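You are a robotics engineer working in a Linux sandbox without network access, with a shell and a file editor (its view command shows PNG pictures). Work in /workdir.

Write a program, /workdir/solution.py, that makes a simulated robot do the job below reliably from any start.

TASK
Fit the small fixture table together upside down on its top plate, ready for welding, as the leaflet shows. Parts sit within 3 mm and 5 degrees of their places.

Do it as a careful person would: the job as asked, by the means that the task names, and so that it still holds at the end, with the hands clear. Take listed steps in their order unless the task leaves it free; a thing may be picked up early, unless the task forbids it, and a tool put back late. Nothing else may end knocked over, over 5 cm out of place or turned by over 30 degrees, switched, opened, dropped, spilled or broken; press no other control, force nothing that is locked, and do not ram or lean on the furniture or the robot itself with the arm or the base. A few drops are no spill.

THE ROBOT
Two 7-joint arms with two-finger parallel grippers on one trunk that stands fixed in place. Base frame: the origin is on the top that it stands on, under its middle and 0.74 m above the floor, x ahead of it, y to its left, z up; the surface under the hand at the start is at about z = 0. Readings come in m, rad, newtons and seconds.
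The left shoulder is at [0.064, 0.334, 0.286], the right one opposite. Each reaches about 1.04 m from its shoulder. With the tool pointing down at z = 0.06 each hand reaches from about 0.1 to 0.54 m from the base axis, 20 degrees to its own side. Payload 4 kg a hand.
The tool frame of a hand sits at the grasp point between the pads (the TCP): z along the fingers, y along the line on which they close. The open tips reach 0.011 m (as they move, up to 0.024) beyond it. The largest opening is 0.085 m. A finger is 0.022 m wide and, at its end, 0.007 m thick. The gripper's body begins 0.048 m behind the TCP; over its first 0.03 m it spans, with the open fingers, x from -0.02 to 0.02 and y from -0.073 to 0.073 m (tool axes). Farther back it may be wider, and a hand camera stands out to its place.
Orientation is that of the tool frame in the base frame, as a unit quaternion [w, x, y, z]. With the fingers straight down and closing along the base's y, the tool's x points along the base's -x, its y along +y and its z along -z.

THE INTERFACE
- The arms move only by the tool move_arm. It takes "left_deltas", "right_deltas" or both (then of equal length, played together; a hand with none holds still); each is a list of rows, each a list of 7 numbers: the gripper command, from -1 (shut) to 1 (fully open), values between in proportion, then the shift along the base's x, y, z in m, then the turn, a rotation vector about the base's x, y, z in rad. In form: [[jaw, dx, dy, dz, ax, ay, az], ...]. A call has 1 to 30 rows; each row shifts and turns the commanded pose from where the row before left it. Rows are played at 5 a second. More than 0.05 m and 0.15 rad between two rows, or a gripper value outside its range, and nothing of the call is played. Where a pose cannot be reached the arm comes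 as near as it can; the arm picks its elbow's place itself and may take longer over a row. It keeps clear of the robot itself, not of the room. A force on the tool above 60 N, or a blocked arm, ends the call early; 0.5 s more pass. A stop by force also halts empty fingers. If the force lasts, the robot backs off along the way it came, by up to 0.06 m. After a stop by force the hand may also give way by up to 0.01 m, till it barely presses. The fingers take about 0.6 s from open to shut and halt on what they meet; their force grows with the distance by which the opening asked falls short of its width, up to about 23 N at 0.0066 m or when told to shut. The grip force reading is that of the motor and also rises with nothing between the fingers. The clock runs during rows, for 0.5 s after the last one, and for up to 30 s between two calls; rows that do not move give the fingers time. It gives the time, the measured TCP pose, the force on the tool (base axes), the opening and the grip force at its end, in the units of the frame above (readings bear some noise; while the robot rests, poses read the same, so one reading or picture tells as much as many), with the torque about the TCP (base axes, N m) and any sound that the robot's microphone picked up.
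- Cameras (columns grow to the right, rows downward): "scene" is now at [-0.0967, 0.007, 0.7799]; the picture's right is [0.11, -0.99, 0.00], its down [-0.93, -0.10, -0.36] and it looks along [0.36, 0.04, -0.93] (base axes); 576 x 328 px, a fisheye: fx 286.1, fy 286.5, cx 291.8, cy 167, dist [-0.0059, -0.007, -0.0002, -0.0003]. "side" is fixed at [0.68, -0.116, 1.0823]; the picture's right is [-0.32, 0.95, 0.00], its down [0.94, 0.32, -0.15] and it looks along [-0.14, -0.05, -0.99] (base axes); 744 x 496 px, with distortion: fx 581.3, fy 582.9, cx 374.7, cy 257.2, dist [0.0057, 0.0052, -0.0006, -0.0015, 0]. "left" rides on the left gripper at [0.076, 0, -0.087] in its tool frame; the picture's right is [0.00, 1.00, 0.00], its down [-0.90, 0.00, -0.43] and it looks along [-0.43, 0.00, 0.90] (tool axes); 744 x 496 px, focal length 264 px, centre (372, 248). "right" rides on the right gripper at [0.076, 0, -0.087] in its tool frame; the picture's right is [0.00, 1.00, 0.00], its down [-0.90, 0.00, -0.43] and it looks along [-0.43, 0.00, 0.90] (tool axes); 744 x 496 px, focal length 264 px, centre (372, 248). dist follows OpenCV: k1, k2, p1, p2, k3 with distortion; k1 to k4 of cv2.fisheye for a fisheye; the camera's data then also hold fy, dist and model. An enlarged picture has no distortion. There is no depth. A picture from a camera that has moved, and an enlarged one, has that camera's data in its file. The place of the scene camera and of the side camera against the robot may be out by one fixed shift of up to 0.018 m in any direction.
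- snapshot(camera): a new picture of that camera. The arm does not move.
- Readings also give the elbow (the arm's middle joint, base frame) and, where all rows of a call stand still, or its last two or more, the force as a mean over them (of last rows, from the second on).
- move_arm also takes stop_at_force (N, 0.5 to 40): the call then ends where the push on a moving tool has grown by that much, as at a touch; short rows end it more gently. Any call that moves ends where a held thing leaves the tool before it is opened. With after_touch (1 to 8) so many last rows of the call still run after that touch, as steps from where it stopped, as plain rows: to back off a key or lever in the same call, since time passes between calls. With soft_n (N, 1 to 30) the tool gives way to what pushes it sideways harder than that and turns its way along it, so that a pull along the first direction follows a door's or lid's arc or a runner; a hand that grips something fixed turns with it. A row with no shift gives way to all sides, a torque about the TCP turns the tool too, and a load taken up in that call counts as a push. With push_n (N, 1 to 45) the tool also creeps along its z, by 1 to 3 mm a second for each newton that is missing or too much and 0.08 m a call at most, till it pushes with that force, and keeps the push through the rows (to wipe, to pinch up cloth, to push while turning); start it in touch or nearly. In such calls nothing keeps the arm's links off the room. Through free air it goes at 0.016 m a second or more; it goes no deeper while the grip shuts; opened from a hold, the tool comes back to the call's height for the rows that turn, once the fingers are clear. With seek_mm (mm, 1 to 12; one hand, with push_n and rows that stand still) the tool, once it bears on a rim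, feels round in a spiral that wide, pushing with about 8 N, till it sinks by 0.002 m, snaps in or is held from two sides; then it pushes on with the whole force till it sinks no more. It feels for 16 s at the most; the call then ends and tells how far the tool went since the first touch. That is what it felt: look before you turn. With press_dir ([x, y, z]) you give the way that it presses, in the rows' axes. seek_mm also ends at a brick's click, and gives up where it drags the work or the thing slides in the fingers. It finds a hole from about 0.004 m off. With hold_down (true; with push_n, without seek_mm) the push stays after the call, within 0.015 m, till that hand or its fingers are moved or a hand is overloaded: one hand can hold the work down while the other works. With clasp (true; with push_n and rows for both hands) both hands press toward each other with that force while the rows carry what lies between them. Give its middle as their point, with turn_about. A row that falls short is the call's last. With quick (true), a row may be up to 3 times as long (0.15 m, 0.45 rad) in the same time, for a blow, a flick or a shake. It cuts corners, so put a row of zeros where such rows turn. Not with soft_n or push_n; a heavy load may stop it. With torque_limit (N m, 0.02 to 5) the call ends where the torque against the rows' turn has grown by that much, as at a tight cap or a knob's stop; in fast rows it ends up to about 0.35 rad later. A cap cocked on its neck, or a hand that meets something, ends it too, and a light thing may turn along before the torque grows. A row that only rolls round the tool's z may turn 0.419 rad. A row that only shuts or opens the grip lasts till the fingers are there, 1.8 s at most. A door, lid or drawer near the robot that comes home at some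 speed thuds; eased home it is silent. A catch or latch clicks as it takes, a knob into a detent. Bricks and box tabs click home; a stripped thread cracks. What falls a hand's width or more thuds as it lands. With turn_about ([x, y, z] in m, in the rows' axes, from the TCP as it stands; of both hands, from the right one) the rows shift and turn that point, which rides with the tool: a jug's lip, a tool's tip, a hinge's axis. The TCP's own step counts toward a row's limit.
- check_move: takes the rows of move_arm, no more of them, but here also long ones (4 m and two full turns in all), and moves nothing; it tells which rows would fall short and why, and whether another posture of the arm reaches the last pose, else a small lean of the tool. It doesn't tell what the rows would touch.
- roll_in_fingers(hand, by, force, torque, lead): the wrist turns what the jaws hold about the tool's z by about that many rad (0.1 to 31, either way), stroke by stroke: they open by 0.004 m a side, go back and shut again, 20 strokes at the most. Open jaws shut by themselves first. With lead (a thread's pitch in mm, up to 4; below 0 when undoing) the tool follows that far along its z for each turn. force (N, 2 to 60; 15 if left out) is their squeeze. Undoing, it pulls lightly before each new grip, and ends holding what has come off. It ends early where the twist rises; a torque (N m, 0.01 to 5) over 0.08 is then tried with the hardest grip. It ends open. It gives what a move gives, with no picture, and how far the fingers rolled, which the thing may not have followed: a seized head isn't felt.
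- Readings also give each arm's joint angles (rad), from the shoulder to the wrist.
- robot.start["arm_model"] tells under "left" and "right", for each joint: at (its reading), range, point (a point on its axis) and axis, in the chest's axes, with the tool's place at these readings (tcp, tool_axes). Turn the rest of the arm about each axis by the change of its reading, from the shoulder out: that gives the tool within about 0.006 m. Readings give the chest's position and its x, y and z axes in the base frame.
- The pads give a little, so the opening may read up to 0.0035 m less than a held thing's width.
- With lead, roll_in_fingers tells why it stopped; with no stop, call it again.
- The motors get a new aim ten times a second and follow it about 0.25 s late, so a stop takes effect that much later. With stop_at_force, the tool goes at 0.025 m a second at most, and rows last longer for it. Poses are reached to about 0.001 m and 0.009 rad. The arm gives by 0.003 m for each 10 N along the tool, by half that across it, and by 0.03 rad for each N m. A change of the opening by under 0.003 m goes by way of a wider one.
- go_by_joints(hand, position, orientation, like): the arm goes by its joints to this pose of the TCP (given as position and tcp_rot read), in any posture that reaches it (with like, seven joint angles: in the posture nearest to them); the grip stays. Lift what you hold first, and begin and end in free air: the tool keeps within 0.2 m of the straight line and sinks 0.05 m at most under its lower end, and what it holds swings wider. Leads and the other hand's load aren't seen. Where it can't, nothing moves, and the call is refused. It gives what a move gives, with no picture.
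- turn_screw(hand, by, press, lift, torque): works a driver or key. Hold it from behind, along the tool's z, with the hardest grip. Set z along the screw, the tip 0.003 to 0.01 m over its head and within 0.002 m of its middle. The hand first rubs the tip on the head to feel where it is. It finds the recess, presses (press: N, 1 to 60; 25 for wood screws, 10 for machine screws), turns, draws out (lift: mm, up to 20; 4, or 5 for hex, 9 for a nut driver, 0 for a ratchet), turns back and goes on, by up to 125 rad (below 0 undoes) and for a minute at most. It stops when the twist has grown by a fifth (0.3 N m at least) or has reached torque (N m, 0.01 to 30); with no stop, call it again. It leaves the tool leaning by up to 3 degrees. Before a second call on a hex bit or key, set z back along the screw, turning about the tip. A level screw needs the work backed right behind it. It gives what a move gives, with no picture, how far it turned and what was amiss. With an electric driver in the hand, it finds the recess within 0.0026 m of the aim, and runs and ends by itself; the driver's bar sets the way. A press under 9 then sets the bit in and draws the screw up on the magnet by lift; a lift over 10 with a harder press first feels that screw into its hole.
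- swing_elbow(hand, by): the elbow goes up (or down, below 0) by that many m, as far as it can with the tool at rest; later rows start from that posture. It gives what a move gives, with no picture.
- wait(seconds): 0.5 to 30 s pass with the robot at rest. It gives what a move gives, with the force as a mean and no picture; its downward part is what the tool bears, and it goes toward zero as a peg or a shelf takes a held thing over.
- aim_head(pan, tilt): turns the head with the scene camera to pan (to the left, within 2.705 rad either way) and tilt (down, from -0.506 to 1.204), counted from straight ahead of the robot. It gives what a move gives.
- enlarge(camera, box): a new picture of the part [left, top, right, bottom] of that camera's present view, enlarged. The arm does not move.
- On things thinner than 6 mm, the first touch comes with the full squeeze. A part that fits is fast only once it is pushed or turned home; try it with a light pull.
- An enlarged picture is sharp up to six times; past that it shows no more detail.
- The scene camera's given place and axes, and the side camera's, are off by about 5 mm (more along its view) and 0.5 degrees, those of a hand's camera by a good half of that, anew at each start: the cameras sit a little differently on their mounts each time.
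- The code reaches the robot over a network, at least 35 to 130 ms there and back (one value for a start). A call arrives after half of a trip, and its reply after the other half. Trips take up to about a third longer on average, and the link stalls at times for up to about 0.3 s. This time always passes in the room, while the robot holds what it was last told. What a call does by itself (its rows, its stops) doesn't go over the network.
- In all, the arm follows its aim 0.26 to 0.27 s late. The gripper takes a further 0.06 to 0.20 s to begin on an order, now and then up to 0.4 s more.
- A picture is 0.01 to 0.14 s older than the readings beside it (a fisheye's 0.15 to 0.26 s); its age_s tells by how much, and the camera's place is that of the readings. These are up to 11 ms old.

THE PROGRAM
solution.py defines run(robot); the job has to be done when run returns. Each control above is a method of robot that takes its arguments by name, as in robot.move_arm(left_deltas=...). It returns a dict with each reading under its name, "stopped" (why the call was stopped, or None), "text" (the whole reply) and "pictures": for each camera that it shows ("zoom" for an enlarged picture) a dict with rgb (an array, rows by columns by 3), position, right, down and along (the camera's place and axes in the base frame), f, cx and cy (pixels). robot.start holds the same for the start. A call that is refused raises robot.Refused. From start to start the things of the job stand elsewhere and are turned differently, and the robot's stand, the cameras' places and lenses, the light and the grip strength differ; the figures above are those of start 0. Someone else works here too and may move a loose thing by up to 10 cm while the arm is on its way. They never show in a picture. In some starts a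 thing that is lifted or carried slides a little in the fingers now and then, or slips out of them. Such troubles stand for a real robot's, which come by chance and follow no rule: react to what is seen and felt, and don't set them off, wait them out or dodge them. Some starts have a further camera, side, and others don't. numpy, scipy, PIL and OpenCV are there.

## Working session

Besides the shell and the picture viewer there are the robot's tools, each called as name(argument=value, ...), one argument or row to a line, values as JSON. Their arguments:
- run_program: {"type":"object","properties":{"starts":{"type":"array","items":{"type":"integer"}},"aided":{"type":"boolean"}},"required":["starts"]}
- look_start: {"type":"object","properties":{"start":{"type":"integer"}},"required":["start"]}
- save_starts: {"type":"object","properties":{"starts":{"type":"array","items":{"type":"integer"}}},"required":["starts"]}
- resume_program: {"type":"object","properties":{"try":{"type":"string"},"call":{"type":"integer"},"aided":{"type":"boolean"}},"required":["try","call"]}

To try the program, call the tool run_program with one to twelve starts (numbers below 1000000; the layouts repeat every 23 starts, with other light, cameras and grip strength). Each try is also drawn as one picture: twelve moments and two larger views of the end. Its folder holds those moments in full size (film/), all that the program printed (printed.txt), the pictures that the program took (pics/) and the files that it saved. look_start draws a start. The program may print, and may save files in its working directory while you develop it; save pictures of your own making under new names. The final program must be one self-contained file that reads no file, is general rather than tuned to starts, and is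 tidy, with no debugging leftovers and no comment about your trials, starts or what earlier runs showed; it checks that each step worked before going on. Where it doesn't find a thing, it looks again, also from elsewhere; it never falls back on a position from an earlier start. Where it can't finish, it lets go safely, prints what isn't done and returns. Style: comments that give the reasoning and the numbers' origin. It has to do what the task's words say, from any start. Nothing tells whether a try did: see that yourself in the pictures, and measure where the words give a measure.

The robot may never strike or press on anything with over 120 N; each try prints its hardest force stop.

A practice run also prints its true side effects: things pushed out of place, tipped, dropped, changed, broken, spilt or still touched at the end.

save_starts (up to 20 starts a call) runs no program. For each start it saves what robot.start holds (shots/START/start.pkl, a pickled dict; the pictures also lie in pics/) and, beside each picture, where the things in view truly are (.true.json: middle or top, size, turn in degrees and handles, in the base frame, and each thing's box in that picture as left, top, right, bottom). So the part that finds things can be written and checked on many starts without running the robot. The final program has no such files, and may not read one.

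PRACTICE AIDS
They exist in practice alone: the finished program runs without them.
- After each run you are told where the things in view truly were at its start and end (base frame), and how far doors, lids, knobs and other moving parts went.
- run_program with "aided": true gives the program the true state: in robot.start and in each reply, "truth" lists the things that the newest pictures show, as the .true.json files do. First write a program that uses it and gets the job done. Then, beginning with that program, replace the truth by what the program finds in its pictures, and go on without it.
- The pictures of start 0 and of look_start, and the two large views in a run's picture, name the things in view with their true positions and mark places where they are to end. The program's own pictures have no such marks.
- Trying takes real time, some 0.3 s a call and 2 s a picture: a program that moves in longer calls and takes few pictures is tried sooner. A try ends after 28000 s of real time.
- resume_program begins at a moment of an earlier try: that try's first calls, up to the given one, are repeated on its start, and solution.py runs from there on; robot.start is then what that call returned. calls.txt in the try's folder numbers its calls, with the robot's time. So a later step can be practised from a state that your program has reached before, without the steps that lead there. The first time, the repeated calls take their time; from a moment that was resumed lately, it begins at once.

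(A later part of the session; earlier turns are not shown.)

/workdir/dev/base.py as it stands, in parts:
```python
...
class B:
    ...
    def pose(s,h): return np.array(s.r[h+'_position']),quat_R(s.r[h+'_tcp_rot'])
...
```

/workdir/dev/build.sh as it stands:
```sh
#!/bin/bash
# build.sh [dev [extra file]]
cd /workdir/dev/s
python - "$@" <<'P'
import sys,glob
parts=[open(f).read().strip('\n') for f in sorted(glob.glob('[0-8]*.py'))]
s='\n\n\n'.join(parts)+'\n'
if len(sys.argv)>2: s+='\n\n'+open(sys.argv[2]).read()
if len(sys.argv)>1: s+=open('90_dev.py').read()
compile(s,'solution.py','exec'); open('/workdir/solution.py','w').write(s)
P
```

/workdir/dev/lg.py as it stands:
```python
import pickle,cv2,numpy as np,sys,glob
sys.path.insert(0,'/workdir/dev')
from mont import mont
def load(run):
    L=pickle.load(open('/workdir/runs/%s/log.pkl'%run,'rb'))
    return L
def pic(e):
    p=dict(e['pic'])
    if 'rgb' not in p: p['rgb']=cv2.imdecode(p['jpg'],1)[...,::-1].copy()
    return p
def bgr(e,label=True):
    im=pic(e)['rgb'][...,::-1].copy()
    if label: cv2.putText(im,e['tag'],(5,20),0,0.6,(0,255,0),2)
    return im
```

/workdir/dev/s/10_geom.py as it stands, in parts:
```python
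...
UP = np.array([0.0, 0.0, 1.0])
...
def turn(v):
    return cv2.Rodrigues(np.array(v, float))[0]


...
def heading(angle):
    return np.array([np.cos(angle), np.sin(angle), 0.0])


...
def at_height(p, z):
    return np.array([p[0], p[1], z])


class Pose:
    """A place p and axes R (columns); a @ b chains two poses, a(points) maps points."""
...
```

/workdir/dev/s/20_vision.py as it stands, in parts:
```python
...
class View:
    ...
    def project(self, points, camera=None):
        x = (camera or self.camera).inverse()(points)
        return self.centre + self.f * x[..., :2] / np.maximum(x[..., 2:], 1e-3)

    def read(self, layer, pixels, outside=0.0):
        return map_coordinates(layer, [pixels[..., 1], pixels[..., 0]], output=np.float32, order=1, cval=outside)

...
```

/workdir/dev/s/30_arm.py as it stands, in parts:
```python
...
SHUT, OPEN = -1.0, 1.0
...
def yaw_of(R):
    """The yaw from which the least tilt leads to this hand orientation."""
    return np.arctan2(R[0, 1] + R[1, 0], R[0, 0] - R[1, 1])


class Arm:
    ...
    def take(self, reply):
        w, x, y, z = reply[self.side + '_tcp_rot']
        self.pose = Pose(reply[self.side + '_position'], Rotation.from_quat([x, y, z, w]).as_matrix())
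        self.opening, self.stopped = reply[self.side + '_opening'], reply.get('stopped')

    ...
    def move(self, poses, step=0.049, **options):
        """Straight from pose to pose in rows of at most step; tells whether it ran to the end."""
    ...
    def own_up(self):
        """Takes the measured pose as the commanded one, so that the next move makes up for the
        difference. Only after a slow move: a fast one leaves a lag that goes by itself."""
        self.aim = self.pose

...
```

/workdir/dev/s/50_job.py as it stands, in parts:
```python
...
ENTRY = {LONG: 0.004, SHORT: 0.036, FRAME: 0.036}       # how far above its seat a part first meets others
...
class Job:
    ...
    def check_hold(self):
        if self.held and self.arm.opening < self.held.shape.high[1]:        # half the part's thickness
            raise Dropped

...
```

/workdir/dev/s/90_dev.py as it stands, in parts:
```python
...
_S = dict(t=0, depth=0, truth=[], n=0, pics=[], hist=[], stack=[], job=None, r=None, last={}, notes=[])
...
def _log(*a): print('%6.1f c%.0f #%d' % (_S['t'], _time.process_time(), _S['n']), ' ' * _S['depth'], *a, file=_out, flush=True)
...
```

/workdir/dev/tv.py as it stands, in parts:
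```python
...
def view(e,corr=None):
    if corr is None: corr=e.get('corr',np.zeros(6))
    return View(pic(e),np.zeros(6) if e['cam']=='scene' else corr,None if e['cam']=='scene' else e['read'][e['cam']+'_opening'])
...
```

View /tmp/a.png

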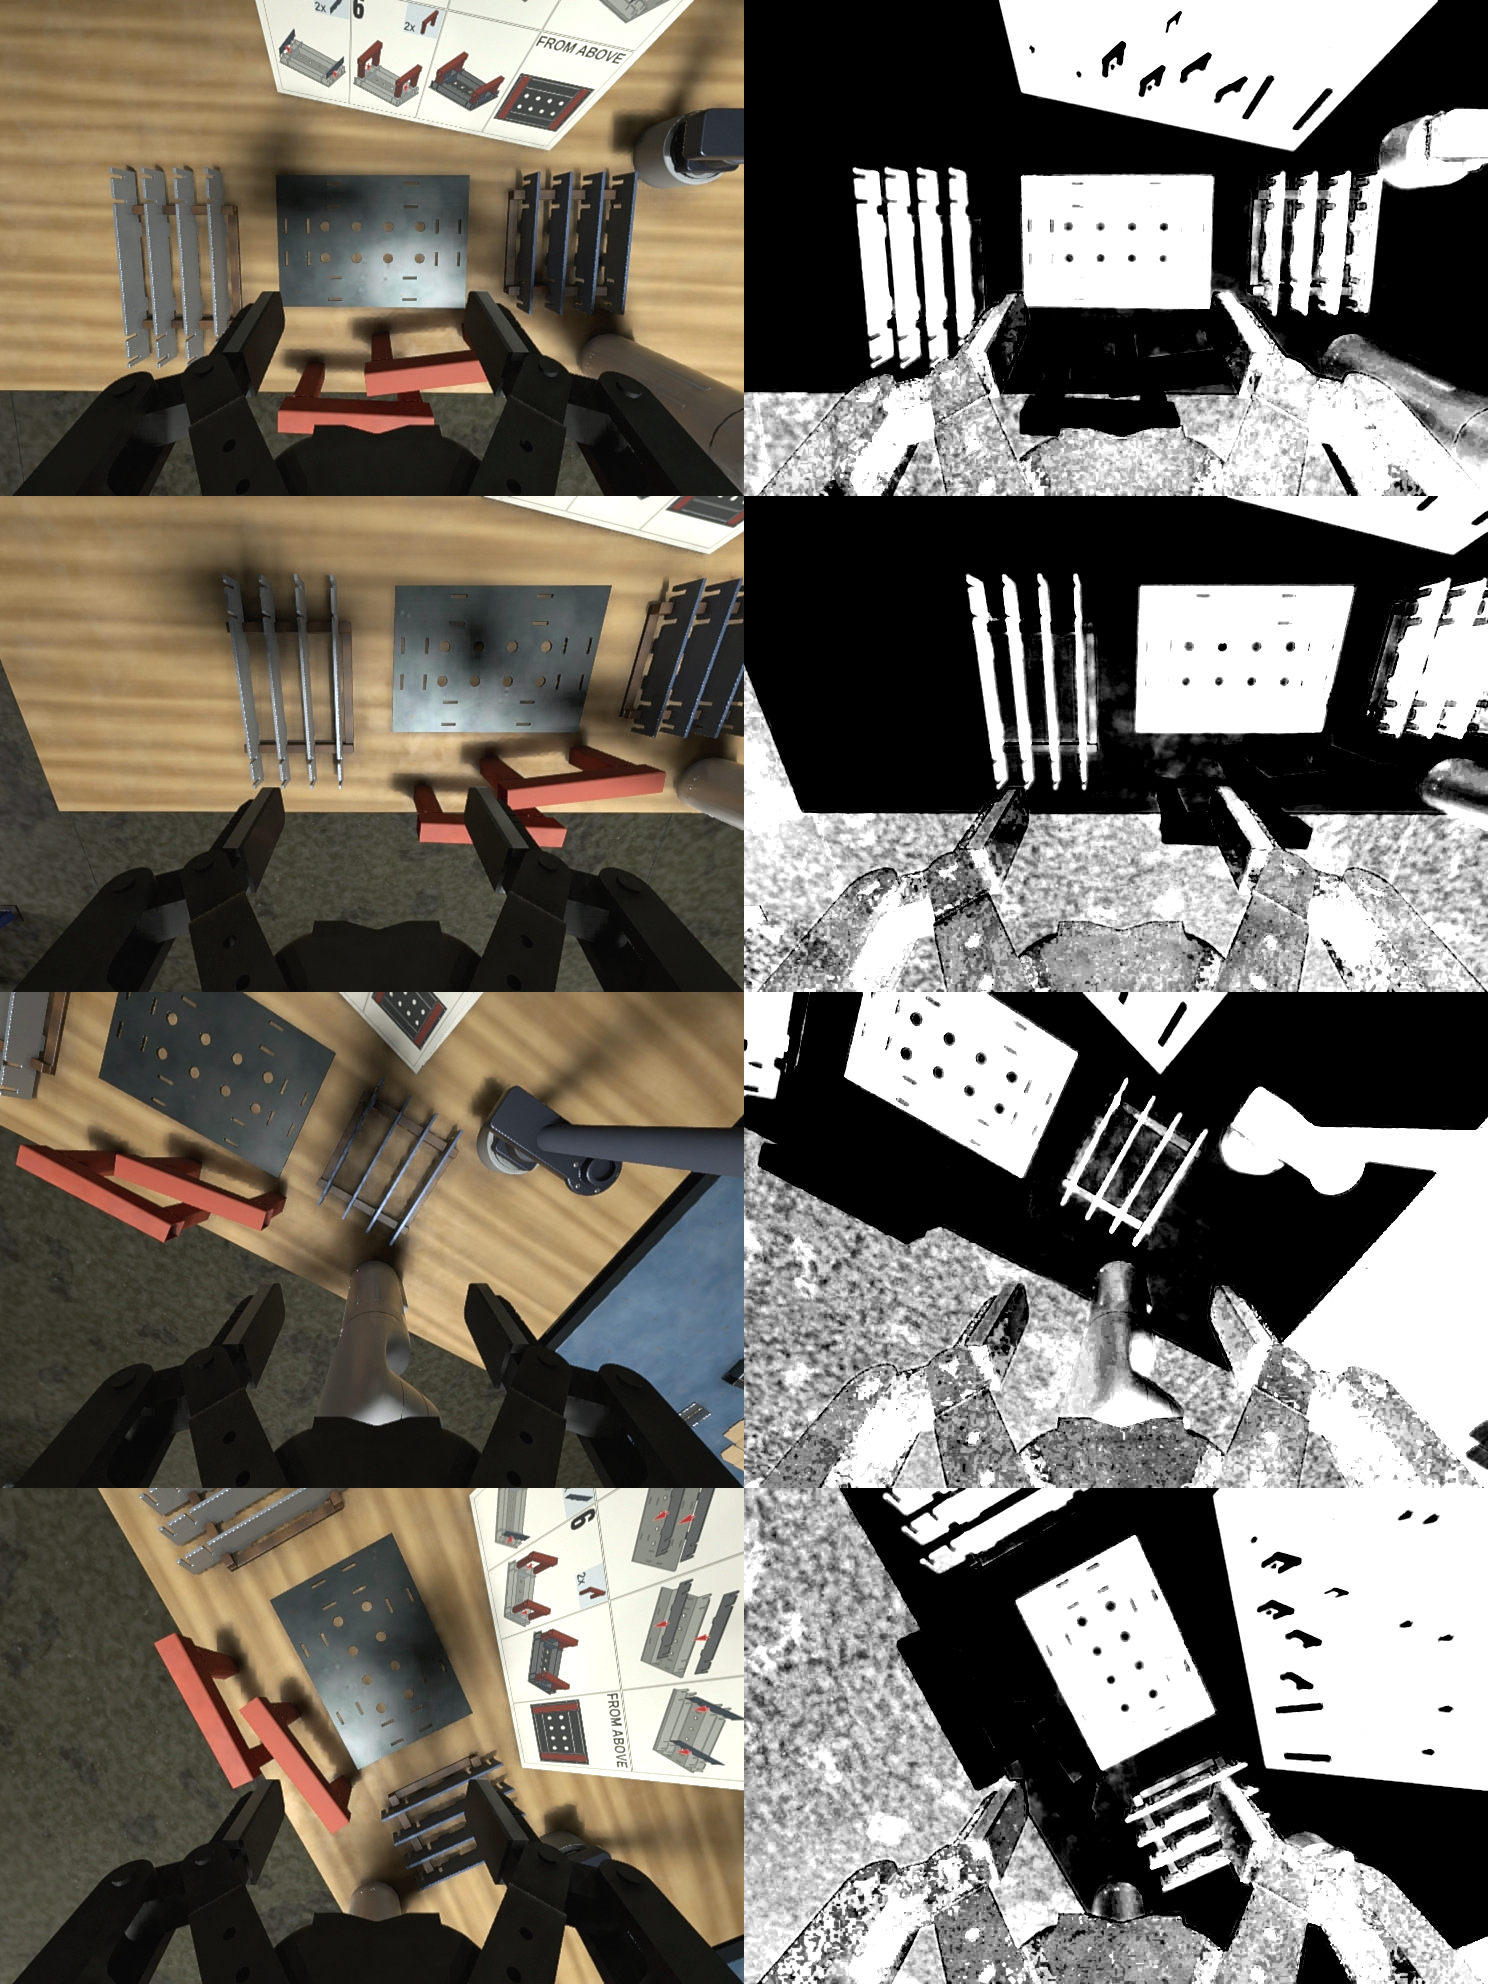

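```bash
cd /workdir && grep -A22 "#129 .*find_lost" runs/018_start5/trace.txt | cut -c1-170; echo; grep -B8 -A12 "< confirm" runs/018_start6/trace.txt | cut -c1-190 | head -40; echo;  grep -B8 -A12 "< confirm" runs/018_start12/trace.txt | cut -c1-190 | head -40
```

```text
 214.4 c21 #129   > find_lost [0.461 0.191 0.118]
 219.3 c21 #132     picture 21
 219.3 c22 #132    < track_plate True 0.98 0.99 0.98 plate@(0.4499 0.1348 0.0024 y0.0 t0) vs truth [ 0.1  0.2 -0.6] yaw 0.0 tilt 0.0/0 [0.9 0.8 8.5]
 219.3 c22 #132    > add_fallen long rib . [0.461 0.191 0.000]
 219.3 c22 #132     > both_sides (0.4554 0.1789 0.0250 y0.0 t0) 0.15
 222.4 c22 #135       picture 22
 225.3 c22 #138       picture 23
 225.3 c27 #138    < add_fallen False cpu 5.0
 225.3 c27 #138    > check_parts x1
 225.3 c27 #138    > add_fallen long rib . [0.461 0.191 0.000]
 225.3 c27 #138     > both_sides (0.4554 0.1789 0.0250 y0.0 t0) 0.15
 233.7 c27 #141       picture 24
 236.7 c27 #144       picture 25
 236.7 c32 #144    < add_fallen False cpu 5.0
 245.1 c32 #147     picture 26
 245.1 c32 #147    < track_plate True 0.95 0.95 0.94 plate@(0.4491 0.1347 0.0024 y0.1 t0) vs truth [ 0.9  0.3 -0.6] yaw 0.1 tilt 0.0/0 [1.3 0.8 8.8]
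 245.1 c32 #147    > add_fallen long rib . [0.711 0.191 0.000]
 245.1 c33 #147     > both_sides (0.4314 0.1789 0.0250 y0.0 t0) 0.15
 249.0 c33 #150       picture 27
 251.9 c33 #153       picture 28
 251.9 c37 #153     > both_sides (0.6714 0.2029 0.0250 y90.0 t0) 0.15
 261.2 c37 #156       picture 29
 264.9 c37 #159       picture 30

 202.5 c18 #121        move ['push_n'] pos-aim [ 0.6  2.3 -0.1] z 36.9 F [-2.3  5.2  4.1] o 3.9  
 204.3 c18 #122        move ['push_n'] pos-aim [ 0.5 -1.6 -3.1] z 33.8 F [-2.6 -1.  -0.3] o 3.9  
 204.3 c18 #122     < work_home True vs truth [ 0.4 -0.3 -0.7] yaw 0.0 tilt 0.1/0
 204.3 c18 #122    < seat True 
 204.3 c18 #122    > let_go 0.02
 211.8 c18 #127     picture 20
 211.8 c18 #127    < track_plate True 0.93 0.86 0.98 plate@(0.4505 0.1342 0.0024 y-0.0 t0) vs truth [-0.5  0.8 -0.6] yaw -0.0 tilt 0.0/0 [ 0.8  1.  11.6]
 211.8 c18 #127    > check_parts x1
 211.8 c18 #127     < confirm False long rib@(0.4506 0.1907 0.0209 y-0.0 t0) 0.19 0.16 0.24 (0.4510 0.1895 0.0211 y-0.3 t1) vs truth [0.6 5.7 0.9] yaw -0.0 tilt 0.0/22
 211.8 c18 #127     > both_sides (0.4506 0.1907 0.0209 y-0.0 t0) 0.15
 214.6 c18 #130       picture 21
 217.7 c18 #133       picture 22
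 217.7 c19 #133     < measure 0.12 long rib@(0.4581 0.1896 0.0211 y-0.4 t8) vs truth [8.1 4.6 1.1] yaw -0.4 tilt 7.8/22 0.11 0.14 0.07
 217.7 c19 #133   > find_lost [0.451 0.311 0.173]
 221.6 c19 #136     picture 23
 221.6 c19 #136    < track_plate True 0.68 0.68 0.67 plate@(0.4503 0.1343 0.0024 y-0.0 t0) vs truth [-0.3  0.7 -0.6] yaw -0.0 tilt 0.0/0 [ 1.3  1.5 18.2]
 221.6 c19 #136    > add_fallen long rib . [0.451 0.311 0.000]
 221.6 c19 #136     > both_sides (0.4587 0.1715 0.0250 y0.0 t0) 0.15
 225.8 c19 #139       picture 24
 229.6 c19 #142       picture 25
 229.6 c24 #142     > both_sides (0.4147 0.2415 0.0250 y0.0 t0) 0.15

 225.6 c22 #134     > work_home (0.3491 0.1266 0.0333 y-89.9 t177) 2
 229.2 c22 #136        move ['stop_at_force'] pos-aim [-0.1 -0.4  3.1] z 33.4 F [ 0.3  0.4 -3.1] o 3.9 stopped in row 10 (left hand): the force 
 229.2 c22 #136     < work_home True vs truth [-0.1 -0.3  0.1] yaw 0.2 tilt 0.2/0
 229.2 c22 #136    < seat True 
 229.2 c22 #136    > let_go 0.02
 234.0 c22 #141     picture 23
 234.0 c22 #141    < track_plate True 1.00 1.00 1.00 plate@(0.4507 0.1353 0.0025 y0.1 t0) vs truth [-0.7 -0.3 -0.5] yaw 0.1 tilt 0.0/0 [0.8 0.7 9.4]
 234.0 c22 #141    > check_parts x1
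 234.0 c22 #141     < confirm False short rib@(0.3492 0.1351 0.0210 y90.1 t0) 0.92 1.00 0.59 (0.3486 0.1346 0.0186 y90.3 t0) vs truth [-0.1  0.2  0. ] yaw 0.1 tilt 0.0/0
 234.0 c22 #141     > both_sides (0.3492 0.1351 0.0210 y90.1 t0) 0.15
 238.9 c22 #144       picture 24
 242.3 c22 #147       picture 25
 242.3 c22 #147     < measure 0.69 short rib@(0.3495 0.1357 0.0150 y90.2 t4) vs truth [-0.7  0.5 -6. ] yaw 0.2 tilt 3.9/0 0.71 0.76 0.55
 242.3 c22 #147     < note short rib@(0.3495 0.1357 0.0150 y90.2 t4) loose
 242.3 c22 #147   > advance 4
 242.3 c23 #147    ! advance GiveUp('no short rib can be gripped') []
 242.3 c23 #147   ! assemble GiveUp('no short rib can be gripped') 
 242.3 c23 #147  > withdraw
 244.4 c23 #148  END
```

```bash
cd /workdir && cat > /tmp/t.py <<'E'
exec(open('/workdir/dev/tv.py').read())
ims=[]
for run,ks in (('018_start5',(21,22,23)),('018_start6',(20,21,22)),('018_start12',(23,24,25))):
  L=load(run); row=[]
  for k in ks:
    e=L[k]; v=view(e); im=np.clip(v.rgb[...,::-1],0,255).astype('u1')
    c=np.int32(v.project(np.array([.45,.135,.02]) if run!='018_start12' else np.array([.38,.135,.02]))); x=np.clip(c[0]-220,0,744-440); y=np.clip(c[1]-160,0,496-320)
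    row.append(cv2.resize(im[y:y+320,x:x+440],None,fx=1.5,fy=1.5,interpolation=cv2.INTER_CUBIC))
  ims.append(np.hstack(row))
cv2.imwrite('/tmp/a.png',np.vstack(ims))
E
python /tmp/t.py; awk '/advance 3/,/> let_go/' runs/018_start6/trace.txt | cut -c1-180 | head -50
```

```text
 149.8 c17 #86   > advance 3
 149.8 c17 #86    < next_plan PLAN long rib@(0.8183 0.1741 0.0243 y90.0 t1) [top cost 2.30 tool-tilt 16 roll -8] goal (0.4506 0.2262 0.0208 y-0.0 t0) 
 149.8 c17 #86    > inspect PLAN long rib@(0.8183 0.1741 0.0243 y90.0 t1) [top cost 2.30 tool-tilt 16 roll -8] goal (0.4506 0.2262 0.0208 y-0.0 t0)
 157.5 c17 #89      picture 17
 157.5 c17 #89     < measure 0.79 long rib@(0.8180 0.1743 0.0242 y90.0 t0) vs truth [0.7 1.  0.2] yaw -0.0 tilt 0.2/0 0.79 0.84 0.70
 157.5 c17 #89    < inspect True 
 157.5 c17 #89    > pick long rib@(0.8180 0.1743 0.0242 y90.0 t0) [top cost 2.30 tool-tilt 24 roll -7]
 163.6 c17 #91       move ['stop_at_force'] pos-aim [ 2.6  0.3 -1. ] z 36.0 F [0.5 0.  0.3] o 23.5  
 166.1 c17 #93    < pick True vs truth [ 1.2 -0.3  0.5] yaw 0.1 tilt 7.2/7
 166.1 c17 #93    > seat (-0.0000 0.0920 0.0185 y0.0 t0) True
 171.0 c18 #96     picture 18
 171.0 c18 #96     < track_plate True 0.89 0.92 0.85 plate@(0.4507 0.1346 0.0023 y-0.0 t0) vs truth [-0.7  0.4 -0.7] yaw -0.0 tilt 0.0/0 [ 1.1  0.8 11.4]
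 174.0 c18 #98       move ['stop_at_force'] pos-aim [ 1.  3. -2.] z 38.0 F [ 0.2  0.7 -3.2] o 3.8  
 174.0 c18 #98     > work_home (0.4615 0.2266 0.0330 y-0.0 t157) 2
 176.0 c18 #100        move ['stop_at_force'] pos-aim [0.3 0.6 7.6] z 37.6 F [-0.4  0.8 -2.5] o 3.8 stopped in row 3 (left hand): the force  
 176.8 c18 #101        move ['push_n'] pos-aim [ 0.4 -0.9 -0.1] z 37.5 F [ 0.6 -0.2  2.4] o 3.8  
 178.3 c18 #102        move ['push_n'] pos-aim [ 0.4  0.9 -0.1] z 37.4 F [-1.3  1.2  3.2] o 3.8  
 179.9 c18 #103        move ['push_n'] pos-aim [-0.5 -1.3  0.3] z 37.7 F [-0.3 -1.9  3.3] o 3.8  
 181.7 c18 #104        move ['push_n'] pos-aim [-0.9  2.3 -1.6] z 36.1 F [-0.6  3.2  0.5] o 3.8  
 183.0 c18 #105        move ['stop_at_force'] pos-aim [-1.   2.3  5.6] z 35.6 F [ 0.2  2.5 -3.4] o 3.8 stopped in row 3 (left hand): the force  
 183.0 c18 #105     < work_home False vs truth [ 0.6 -0.5  0.5] yaw -0.0 tilt 0.6/1
 183.0 c18 #105     > grip_anew (-0.0000 0.0920 0.0185 y0.0 t0)
 185.8 c18 #107        move ['stop_at_force'] pos-aim [ 0.3 -3.1  3.8] z 37.6 F [ 0.  -0.4 -2.4] o 3.8 stopped in row 4 (left hand): the force  
 189.0 c18 #110     < grip_anew None vs truth [ 0.7  0.5 -0.2] yaw -0.0 tilt 0.5/1
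 191.5 c18 #113     picture 19
 191.5 c18 #113     < track_plate True 0.88 0.82 0.94 plate@(0.4506 0.1343 0.0023 y-0.0 t0) vs truth [-0.6  0.7 -0.7] yaw -0.0 tilt 0.0/0 [ 1.1  0.9 13.6]
 194.5 c18 #115       move ['stop_at_force'] pos-aim [-0.   1.8 -0.6] z 40.7 F [-0.4  0.2 -2.6] o 3.9  
 194.5 c18 #115     > work_home (0.4613 0.2263 0.0343 y-0.0 t157) 3
 196.6 c18 #117        move ['stop_at_force'] pos-aim [-0.7  0.1  5.7] z 37.0 F [ 0.9  0.6 -2.4] o 3.9 stopped in row 3 (left hand): the force  
 197.7 c18 #118        move ['push_n'] pos-aim [-0.5 -1.4  0. ] z 37.0 F [-4.  -0.9  6.3] o 3.9  
 199.1 c18 #119        move ['push_n'] pos-aim [-0.5  1.5  0. ] z 37.0 F [-5.   3.7  2.5] o 3.9  
 200.7 c18 #120        move ['push_n'] pos-aim [-0.8 -2.3  0. ] z 37.0 F [-4.1 -2.2  2.4] o 3.9  
 202.5 c18 #121        move ['push_n'] pos-aim [ 0.6  2.3 -0.1] z 36.9 F [-2.3  5.2  4.1] o 3.9  
 204.3 c18 #122        move ['push_n'] pos-aim [ 0.5 -1.6 -3.1] z 33.8 F [-2.6 -1.  -0.3] o 3.9  
 204.3 c18 #122     < work_home True vs truth [ 0.4 -0.3 -0.7] yaw 0.0 tilt 0.1/0
 204.3 c18 #122    < seat True 
 204.3 c18 #122    > let_go 0.02
```

View /tmp/a.png

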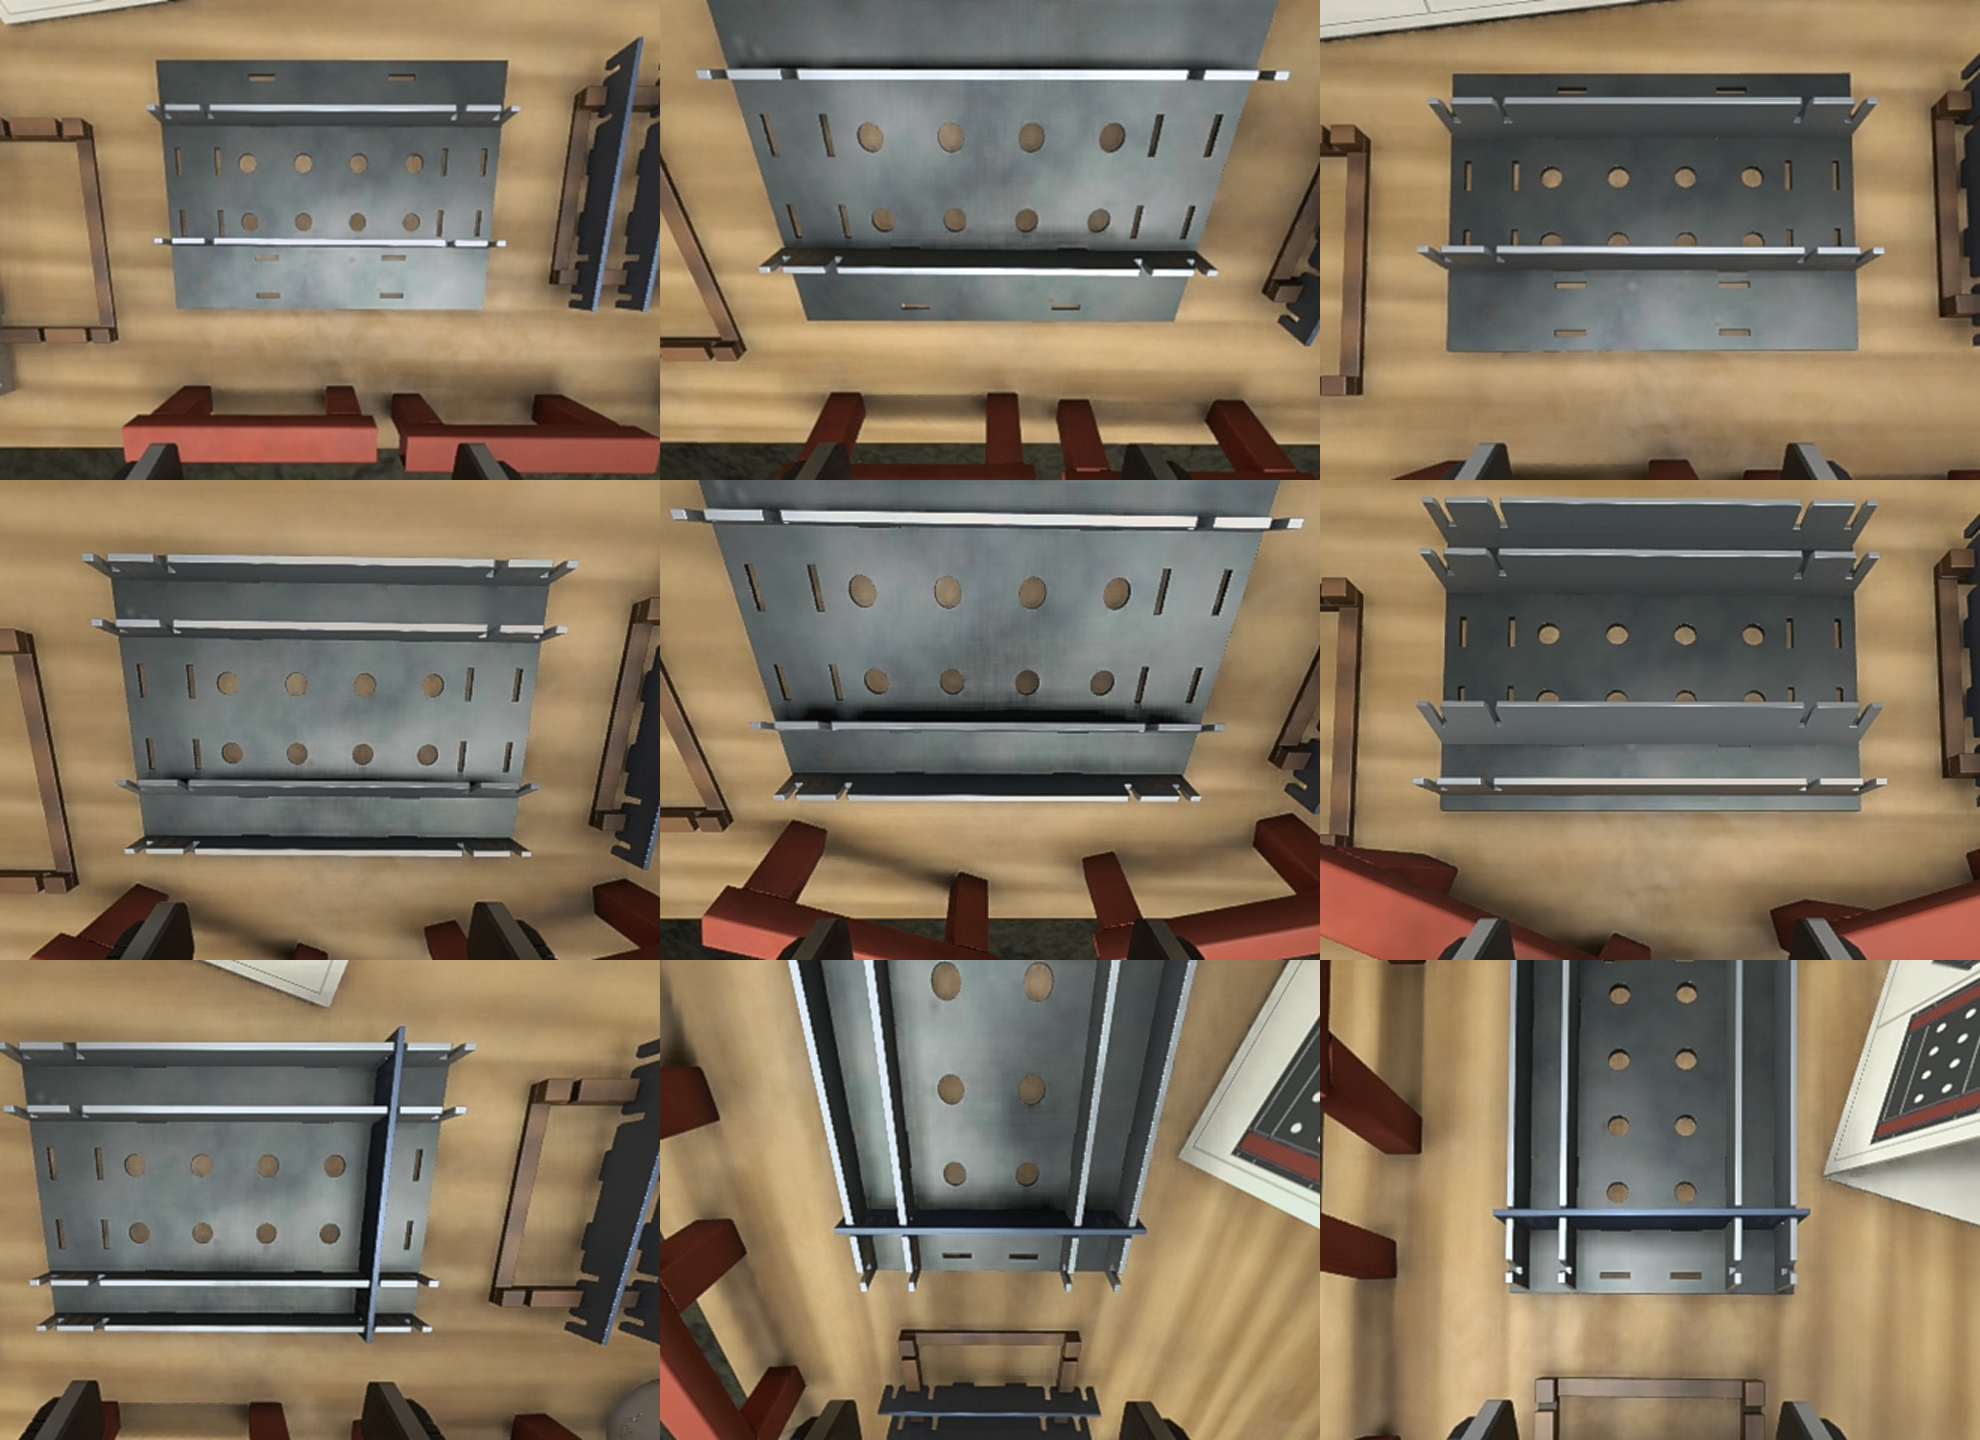

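```bash
cd /workdir && cat > dev/x_seek.py <<'E'
_old_work = Job.work_home
_rng = np.random.default_rng(1)
def _work(self, tool, rounds):
    arm = self.arm; shape = self.held.shape
    gate = tool + (ENTRY[shape] + 0.003) * UP
    for k, (rad, force) in enumerate(((0.0015, 10), (0.0025, 10), (0.0035, 10))):
        a = _rng.uniform(0, 6.283); off = turn(yaw_of(tool.R) * UP) @ (rad * heading(a))
        arm.move([gate + off], step=0.005); arm.own_up(); arm.move([gate + off])
        arm.move([Pose(at_height(arm.aim.p, z), tool.R) for z in (arm.aim.p[2] - 0.001, tool.p[2] - 0.003)], step=0.005, stop_at_force=5)
        z0 = arm.pose.p[2] - tool.p[2]; t0 = _S['t']; said = []; zs = []
        for rep in range(2):
            if arm.pose.p[2] < tool.p[2] + 0.0012: break
            r = self.robot.move_arm(**{arm.side + '_deltas': [[SHUT, 0, 0, 0, 0, 0, 0]]}, push_n=force, seek_mm=5, press_dir=[0, 0, -1])
            arm.take(r); arm.own_up(); zs.append(arm.pose.p[2] - tool.p[2])
            said.append([l for l in r['text'].split('\n') if not l.startswith(('left', 'right', 'chest', 'head', 'time', 'truth'))])
        self.check_hold()
        _log('SEEK', shape.name, 'off', rad * heading(a)[:2] * 1e3, 'z0 %.1f' % (z0 * 1e3), 'z', np.array(zs) * 1e3, 'at', turn(-yaw_of(tool.R) * UP) @ (arm.pose.p - tool.p) * 1e3, 'F', np.array(_S['r'][arm.side + '_contact_force']), 't %.1f' % (_S['t'] - t0), said)
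        arm.own_up(); arm.move([Pose(at_height(arm.aim.p, gate.p[2]), tool.R)], step=0.005)
        self.check_hold()
    return _old_work(self, tool, rounds)
Job.work_home = _work
E
dev/build.sh dev /workdir/dev/x_seek.py
```

```text
(no output)
```

run_program(
  starts=[0,22],
  aided=true,
)

```text
start 0: the program ran to its end; ended at 1378 s after 612 calls; force stops 0; side effects: none; picture: runs/019_start0/film.png
truly, at the start (base frame, m): long rib middle [0.702, -0.454, 0.024], turned -135.0 degrees; short rib middle [0.249, -0.058, 0.024], turned -135.0 degrees; long rib middle [0.67, -0.422, 0.024], turned -135.0 degrees; short rib middle [0.217, -0.026, 0.024], turned -135.0 degrees; long rib middle [0.638, -0.39, 0.024], turned -135.0 degrees; short rib middle [0.186, 0.005, 0.024], turned -135.0 degrees; long rib middle [0.606, -0.359, 0.024], turned -135.0 degrees; short rib middle [0.154, 0.037, 0.024], turned -135.0 degrees; red leg frame middle [0.559, -0.111, 0.058], turned 121.0 degrees; red leg frame middle [0.299, 0.136, 0.058], turned 120.0 degrees; leaflet middle [0.294, -0.53, 0.133], turned 123.0 degrees; slotted top plate middle [0.414, -0.223, 0.003], turned 135.0 degrees
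truly, at the end (base frame, m): long rib middle [0.326, -0.309, 0.005], turned 131.0 degrees; short rib middle [0.483, -0.284, 0.043], turned -136.0 degrees; long rib middle [0.48, -0.163, 0.021], turned 134.0 degrees; short rib middle [0.217, -0.026, 0.024], turned -135.0 degrees; long rib middle [0.369, -0.288, 0.007], turned 134.0 degrees; short rib middle [0.186, 0.005, 0.024], turned -135.0 degrees; long rib middle [0.441, -0.201, 0.007], turned 134.0 degrees; short rib middle [0.154, 0.037, 0.024], turned -135.0 degrees; red leg frame middle [0.456, -0.02, 0.058], turned 165.0 degrees; red leg frame middle [0.299, 0.136, 0.058], turned 120.0 degrees; slotted top plate middle [0.412, -0.228, 0.003], turned 133.0 degrees; leaflet middle [0.294, -0.53, 0.133], turned 123.0 degrees
Not done: a short rib does not go into its place. Not fitted: short rib, short rib, short rib, short rib, leg frame, leg frame.

start 22: the program ran to its end; ended at 909 s after 426 calls; force stops 0; side effects: none; picture: runs/019_start22/film.png
truly, at the start (base frame, m): long rib middle [0.817, 0.175, 0.024], turned -90.0 degrees; short rib middle [0.217, 0.135, 0.024], turned -90.0 degrees; long rib middle [0.772, 0.175, 0.024], turned -90.0 degrees; short rib middle [0.172, 0.135, 0.024], turned -90.0 degrees; long rib middle [0.728, 0.175, 0.024], turned -90.0 degrees; short rib middle [0.127, 0.135, 0.024], turned -90.0 degrees; long rib middle [0.683, 0.175, 0.024], turned -90.0 degrees; short rib middle [0.083, 0.135, 0.024], turned -90.0 degrees; red leg frame middle [0.376, 0.327, 0.058], turned 31.0 degrees; red leg frame middle [0.254, 0.248, 0.058], turned 89.0 degrees; leaflet middle [0.348, -0.156, 0.133], turned -171.0 degrees; slotted top plate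 middle [0.45, 0.135, 0.003], turned -180.0 degrees
truly, at the end (base frame, m): long rib middle [0.449, 0.226, 0.021], turned 179.0 degrees; short rib middle [0.347, 0.136, 0.021], turned -91.0 degrees; long rib middle [0.447, 0.042, 0.021], turned -1.0 degrees; short rib middle [0.55, 0.133, 0.021], turned -91.0 degrees; long rib middle [0.449, 0.191, 0.021], turned -1.0 degrees; short rib middle [0.311, 0.137, 0.021], turned 89.0 degrees; long rib middle [0.447, 0.078, 0.021], turned -1.0 degrees; short rib middle [0.585, 0.133, 0.021], turned -91.0 degrees; red leg frame middle [0.329, 0.136, 0.063], turned -91.0 degrees; red leg frame middle [0.567, 0.132, 0.063], turned 89.0 degrees; slotted top plate middle [0.448, 0.134, 0.003], turned 179.0 degrees; leaflet middle [0.348, -0.156, 0.133], turned -171.0 degrees
All ten parts are seen at their places.
```

```bash
cd /workdir && grep -h "SEEK\|MOVED" runs/019_start22/trace.txt | cut -c1-330 | head -40;  grep -h "SEEK\|MOVED" runs/019_start0/trace.txt | cut -c1-330 | head -14
```

```text
 114.9 c17 #55      SEEK long rib off [-1.5 -0.1] z0 4.3 z [-0.6] at [ 0.5 -0.1 -0.6] F [-0.6  0.5 -1.2] t 8.9 [['the left tool went since the first touch: [0.0025, -0.0007, -0.005]', 'stopped in row 1 (left hand): it sank and bears again, or is held from two sides; the commanded pose is now the measured one']]
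 130.0 c17 #60      SEEK long rib off [ 2.4 -0.8] z0 3.8 z [-1.6] at [ 0.7  0.2 -1.6] F [ 0.3 -0.6 -3.4] t 11.2 [['the left tool went since the first touch: [-0.0019, 0.0012, -0.0055]', 'stopped in row 1 (left hand): it sank and bears again, or is held from two sides; the commanded pose is now the measured one']]
 140.1 c17 #65      SEEK long rib off [2.2 2.8] z0 2.8 z [-2.4] at [-0.1 -0.3 -2.4] F [ 1.8 -0.3 -0.5] t 6.3 [['the left tool went since the first touch: [-0.0019, -0.0027, -0.0051]', 'stopped in row 1 (left hand): it sank and bears again, or is held from two sides; the commanded pose is now the measured one']]
 189.2 c18 #89      SEEK long rib off [ 1.4 -0.5] z0 2.8 z [-2.5] at [ 2.  -0.2 -2.5] F [-9.3  4.3  6.8] t 17.3 [['the left tool went since the first touch: [0.0011, 0.0001, -0.0019]']]
 205.9 c18 #94      SEEK long rib off [-0.9  2.3] z0 2.0 z [-3.5] at [ 2.7 -0.7 -3.5] F [ 0.7  0.1 -1.3] t 11.2 [['the left tool went since the first touch: [0.004, -0.0026, -0.0054]', 'stopped in row 1 (left hand): it sank and bears again, or is held from two sides; the commanded pose is now the measured one']]
 210.4 c18 #98      SEEK long rib off [-3.1  1.6] z0 0.9 z [] at [-2.7  1.   0.9] F [ 0.  -0.4 -2.6] t 0.0 []
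 259.0 c19 #122      SEEK long rib off [ 0.7 -1.3] z0 3.5 z [-1.9] at [-0.6  0.1 -1.9] F [-10.3  -1.3   7.4] t 17.2 [['the left tool went since the first touch: [-0.002, 0.0014, -0.0053]']]
 275.4 c19 #127      SEEK long rib off [-2.1  1.4] z0 2.7 z [-2.5] at [-1.8  0.5 -2.5] F [ 0.  -0.8 -2.1] t 12.0 [['the left tool went since the first touch: [-0.0042, -0.0037, -0.0055]', 'stopped in row 1 (left hand): it sank and bears again, or is held from two sides; the commanded pose is now the measured one']]
 296.5 c19 #132      SEEK long rib off [-3.3 -1.1] z0 1.5 z [-4.1] at [-2.9 -0.5 -4.1] F [-0.1  0.6  5.1] t 17.2 [['the left tool went since the first touch: [0.0004, 0.0008, -0.0058]']]
 345.7 c21 #172      SEEK long rib off [1.5 0.3] z0 -0.8 z [] at [ 1.8  0.  -0.8] F [-0.3  0.6 -1.8] t 0.0 []
 360.7 c21 #177      SEEK long rib off [ 0.1 -2.5] z0 3.7 z [-1.7] at [-0.2  0.9 -1.7] F [ 2.4  0.5 -1.1] t 11.2 [['the left tool went since the first touch: [0.0, 0.0043, -0.0053]', 'stopped in row 1 (left hand): it sank and bears again, or is held from two sides; the commanded pose is now the measured one']]
 376.7 c21 #182      SEEK long rib off [-3.4 -0.8] z0 4.0 z [-2.9] at [ 2.5 -0.2 -2.9] F [ 1.1  0.8 -2.3] t 12.2 [['the left tool went since the first touch: [0.0048, 0.0013, -0.0056]', 'stopped in row 1 (left hand): it sank and bears again, or is held from two sides; the commanded pose is now the measured one']]
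 421.1 c22 #206      SEEK long rib off [-0.7  1.3] z0 3.2 z [-1.5] at [ 0.9  0.1 -1.5] F [ 0.6 -0.8 -3.3] t 7.9 [['the left tool went since the first touch: [0.0008, -0.0003, -0.0006]', 'stopped in row 1 (left hand): it sank and bears again, or is held from two sides; the commanded pose is now the measured one']]
 442.2 c22 #211      SEEK long rib off [ 0.6 -2.4] z0 3.1 z [-2.7] at [-0.   0.5 -2.7] F [-8.7 -5.   5.1] t 17.1 [['the left tool went since the first touch: [-0.0006, 0.0033, -0.0058]']]
 457.8 c22 #216      SEEK long rib off [-1.1  3.3] z0 1.9 z [-2.8] at [ 0.6 -0.1 -2.8] F [ 0.8  0.5 -0.9] t 11.4 [['the left tool went since the first touch: [0.001, -0.0036, -0.0046]', 'stopped in row 1 (left hand): it sank and bears again, or is held from two sides; the commanded pose is now the measured one']]
 497.4 c24 #240      SEEK short rib off [-1.4  0.4] z0 3.3 z [-0.6] at [-0.9  0.6 -0.6] F [ 0.2 -0.4 -1.1] t 9.1 [['the left tool went since the first touch: [0.0, -0.0002, -0.0034]', 'stopped in row 1 (left hand): it sank and bears again, or is held from two sides; the commanded pose is now the measured one']]
 511.9 c24 #245      SEEK short rib off [1.7 1.9] z0 14.8 z [-0.6] at [-0.   0.2 -0.6] F [ 1.   0.4 -1.7] t 8.5 [['the left tool went since the first touch: [-0.0007, 0.0005, -0.0036]', 'stopped in row 1 (left hand): it sank and bears again, or is held from two sides; the commanded pose is now the measured one']]
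 529.6 c24 #250      SEEK short rib off [-2.9  2. ] z0 33.3 z [-1.3] at [-0.   0.2 -1.3] F [-1.3 -0.2 -2.5] t 12.6 [['the left tool went since the first touch: [-0.0009, -0.0018, -0.0047]', 'stopped in row 1 (left hand): it sank and bears again, or is held from two sides; the commanded pose is now the measured one']]
 563.5 c25 #273      SEEK short rib off [0.4 1.4] z0 -0.6 z [] at [-0.5  0.5 -0.6] F [-0.3  0.1 -2.1] t 0.0 []
 587.3 c25 #278      SEEK short rib off [-0.2  2.5] z0 14.7 z [-1.6] at [-0.7  0.4 -1.6] F [ 2.3 -1.9  4.2] t 17.8 [['the left tool went since the first touch: [-0.0009, 0.0008, -0.0042]']]
 599.1 c25 #283      SEEK short rib off [ 0.  -3.5] z0 15.9 z [-2.1] at [-0.6  0.  -2.1] F [ 0.5  0.  -1.7] t 5.7 [['the left tool went since the first touch: [0.0034, -0.0003, -0.0181]', 'stopped in row 1 (left hand): it sank and bears again, or is held from two sides; the commanded pose is now the measured one']]
 645.9 c27 #306      SEEK short rib off [-0.3  1.5] z0 -0.8 z [] at [ 0.8  0.8 -0.8] F [-1.5 -0.3 -2. ] t 0.0 []
 655.8 c27 #311      SEEK short rib off [-2.5  0.2] z0 17.0 z [-1.1] at [-0.1  0.1 -1.1] F [ 1.  -0.1 -2.7] t 4.1 [['the left tool went since the first touch: [-0.0004, -0.0018, -0.0178]', 'stopped in row 1 (left hand): it sank and bears again, or is held from two sides; the commanded pose is now the measured one']]
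 669.7 c27 #316      SEEK short rib off [ 3.5 -0.4] z0 17.0 z [-1.1] at [-0.1 -0.3 -1.1] F [ 1.9  1.3 -2.4] t 7.9 [['the left tool went since the first touch: [-0.0007, 0.0041, -0.0178]', 'stopped in row 1 (left hand): it sank and bears again, or is held from two sides; the commanded pose is now the measured one']]
 713.6 c28 #340      SEEK short rib off [ 1.5 -0.4] z0 2.9 z [-0.9] at [ 0.2 -0.2 -0.9] F [ 0.   1.3 -2.8] t 9.0 [['the left tool went since the first touch: [0.0002, 0.0003, -0.0038]', 'stopped in row 1 (left hand): it sank and bears again, or is held from two sides; the commanded pose is now the measured one']]
 720.4 c28 #344      SEEK short rib off [-0.4 -2.5] z0 -0.7 z [] at [-0.3 -0.3 -0.7] F [ 3.7 -1.2 -1.7] t 0.0 []
 732.3 c28 #349      SEEK short rib off [-3.4 -0.9] z0 16.9 z [-1.] at [ 0.1  0.1 -1. ] F [ 0.8 -0.9 -1.5] t 6.0 [['the left tool went since the first touch: [0.0004, -0.0032, -0.018]', 'stopped in row 1 (left hand): it sank and bears again, or is held from two sides; the commanded pose is now the measured one']]
 769.0 c29 #372      SEEK leg frame off [-0.3  1.5] z0 0.1 z [] at [0.4 0.1 0.1] F [ 1.  -0.6 -4.3] t 0.0 []
 781.9 c29 #377      SEEK leg frame off [1.3 2.1] z0 35.9 z [-0.] at [ 0.1  0.4 -0. ] F [-0.3 -0.6 -2. ] t 7.9 [['the left tool went since the first touch: [-0.0027, 0.001, -0.0359]', 'stopped in row 1 (left hand): it sank and bears again, or is held from two sides; the commanded pose is now the measured one']]
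 795.7 c29 #382      SEEK leg frame off [ 3.4 -0.7] z0 35.9 z [0.3] at [0.5 2.1 0.3] F [ 1.7  0.4 -3.5] t 8.7 [['the left tool went since the first touch: [0.0029, 0.0031, -0.0357]', 'stopped in row 1 (left hand): it sank and bears again, or is held from two sides; the commanded pose is now the measured one']]
 835.2 c30 #406      SEEK leg frame off [-1.5 -0.2] z0 35.4 z [-0.2] at [-0.7  0.8 -0.2] F [-0.6 -0.7 -1. ] t 3.8 [['the left tool went since the first touch: [0.0011, -0.0014, -0.0353]', 'stopped in row 1 (left hand): it sank and bears again, or is held from two sides; the commanded pose is now the measured one']]
 859.7 c30 #411      SEEK leg frame off [1.9 1.7] z0 35.0 z [-0.6] at [ 1.6 -1.7 -0.6] F [1.3 3.7 3.8] t 19.4 [['the left tool went since the first touch: [-0.0035, -0.0007, -0.0004]']]
 898.9 c31 #417      SEEK leg frame off [-2.5 -2.5] z0 35.5 z [31.2 31.2] at [-6.4 -2.5 31.2] F [0.1 2.8 3.1] t 33.9 [['the left tool went since the first touch: [-0.0042, 0.0043, -0.0042]'], ['the left tool went since the first touch: [0.0051, -0.0023, -0.0002]']]
 114.0 c9 #52      SEEK long rib off [-1.5 -0.1] z0 2.3 z [0.5] at [-1.5  0.5  0.5] F [-1.3 -0.1  6. ] t 17.0 [['the right tool went since the first touch: [0.0, -0.0006, -0.0018]']]
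 129.4 c9 #57      SEEK long rib off [ 2.4 -0.8] z0 4.7 z [-0.1] at [-1.4  0.4 -0.1] F [ 0.4  0.5 -3. ] t 11.4 [['the right tool went since the first touch: [-0.0033, 0.0054, -0.0053]', 'stopped in row 1 (right hand): it sank and bears again, or is held from two sides; the commanded pose is now the measured one']]
 150.7 c9 #62      SEEK long rib off [2.2 2.8] z0 4.4 z [-1.2] at [-2.1  0.7 -1.2] F [-9.6 -2.8  7.2] t 17.3 [['the right tool went since the first touch: [-0.0054, 0.0011, -0.0053]']]
 192.6 c11 #86      SEEK long rib off [ 1.4 -0.5] z0 4.0 z [-0.9] at [-1.7  1.1 -0.9] F [-0.5 -0.3 -3.2] t 9.7 [['the right tool went since the first touch: [-0.0015, 0.0033, -0.0051]', 'stopped in row 1 (right hand): it sank and bears again, or is held from two sides; the commanded pose is now the measured one']]
 207.5 c11 #91      SEEK long rib off [-0.9  2.3] z0 3.6 z [-1.5] at [-0.7  1.6 -1.5] F [ 0.  -0.1  0.4] t 10.9 [['the right tool went since the first touch: [-0.0007, -0.0016, -0.0052]', 'stopped in row 1 (right hand): it sank and bears again, or is held from two sides; the commanded pose is now the measured one']]
 221.9 c11 #96      SEEK long rib off [-3.1  1.6] z0 2.8 z [-2.1] at [-1.   1.3 -2.1] F [ 0.1 -1.2 -3.5] t 10.4 [['the right tool went since the first touch: [0.0018, -0.0024, -0.005]', 'stopped in row 1 (right hand): it sank and bears again, or is held from two sides; the commanded pose is now the measured one']]
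 268.3 c12 #121      SEEK long rib off [ 0.7 -1.3] z0 4.4 z [-0.5] at [-1.6  2.1 -0.5] F [-1.   0.1 -3.4] t 10.6 [['the right tool went since the first touch: [0.0007, 0.0034, -0.0049]', 'stopped in row 1 (right hand): it sank and bears again, or is held from two sides; the commanded pose is now the measured one']]
 272.6 c12 #125      SEEK long rib off [-2.1  1.4] z0 -0.3 z [] at [-1.4  1.6 -0.3] F [-0.6 -1.  -2.9] t 0.0 []
 293.9 c12 #130      SEEK long rib off [-3.3 -1.1] z0 3.9 z [-1.7] at [-1.5  1.2 -1.7] F [-0.7  0.6  4.3] t 17.3 [['the right tool went since the first touch: [0.0026, 0.0002, -0.0057]']]
 351.2 c13 #164      SEEK long rib off [1.5 0.3] z0 3.6 z [-1.8] at [-4.3  1.1 -1.8] F [ 0.6  0.8 -2.7] t 11.5 [['the right tool went since the first touch: [-0.0037, 0.0052, -0.0055]', 'stopped in row 1 (right hand): it sank and bears again, or is held from two sides; the commanded pose is now the measured one']]
 369.7 c13 #169      SEEK long rib off [ 0.1 -2.5] z0 2.7 z [-3.3] at [-2.5  1.9 -3.3] F [-0.5 -0.8 -1.5] t 14.3 [['the right tool went since the first touch: [0.0012, 0.0053, -0.006]', 'stopped in row 1 (right hand): it sank and bears again, or is held from two sides; the commanded pose is now the measured one']]
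 374.0 c13 #173      SEEK long rib off [-3.4 -0.8] z0 1.0 z [] at [-2.8 -0.4  1. ] F [ 0.2  0.3 -2.3] t 0.0 []
 754.3 c106 #391      SEEK long rib off [-0.7  1.3] z0 4.0 z [-1.] at [ 0.4  1.3 -1. ] F [ 0.  -0.1 -3.4] t 7.8 [['the right tool went since the first touch: [0.0005, -0.001, -0.0004]', 'hardest press of base, trunk or arm so far: 91 N', 'stops so far: 6', 'stopped in row 1 (right hand): it sank and bears again, or is held from 
 769.2 c107 #396      SEEK long rib off [ 0.6 -2.4] z0 3.3 z [-1.5] at [-0.5  2.1 -1.5] F [-0.3 -0.8 -2.1] t 10.7 [['the right tool went since the first touch: [0.0018, 0.0042, -0.005]', 'hardest press of base, trunk or arm so far: 91 N', 'stops so far: 6', 'stopped in row 1 (right hand): it sank and bears again, or is held from
```

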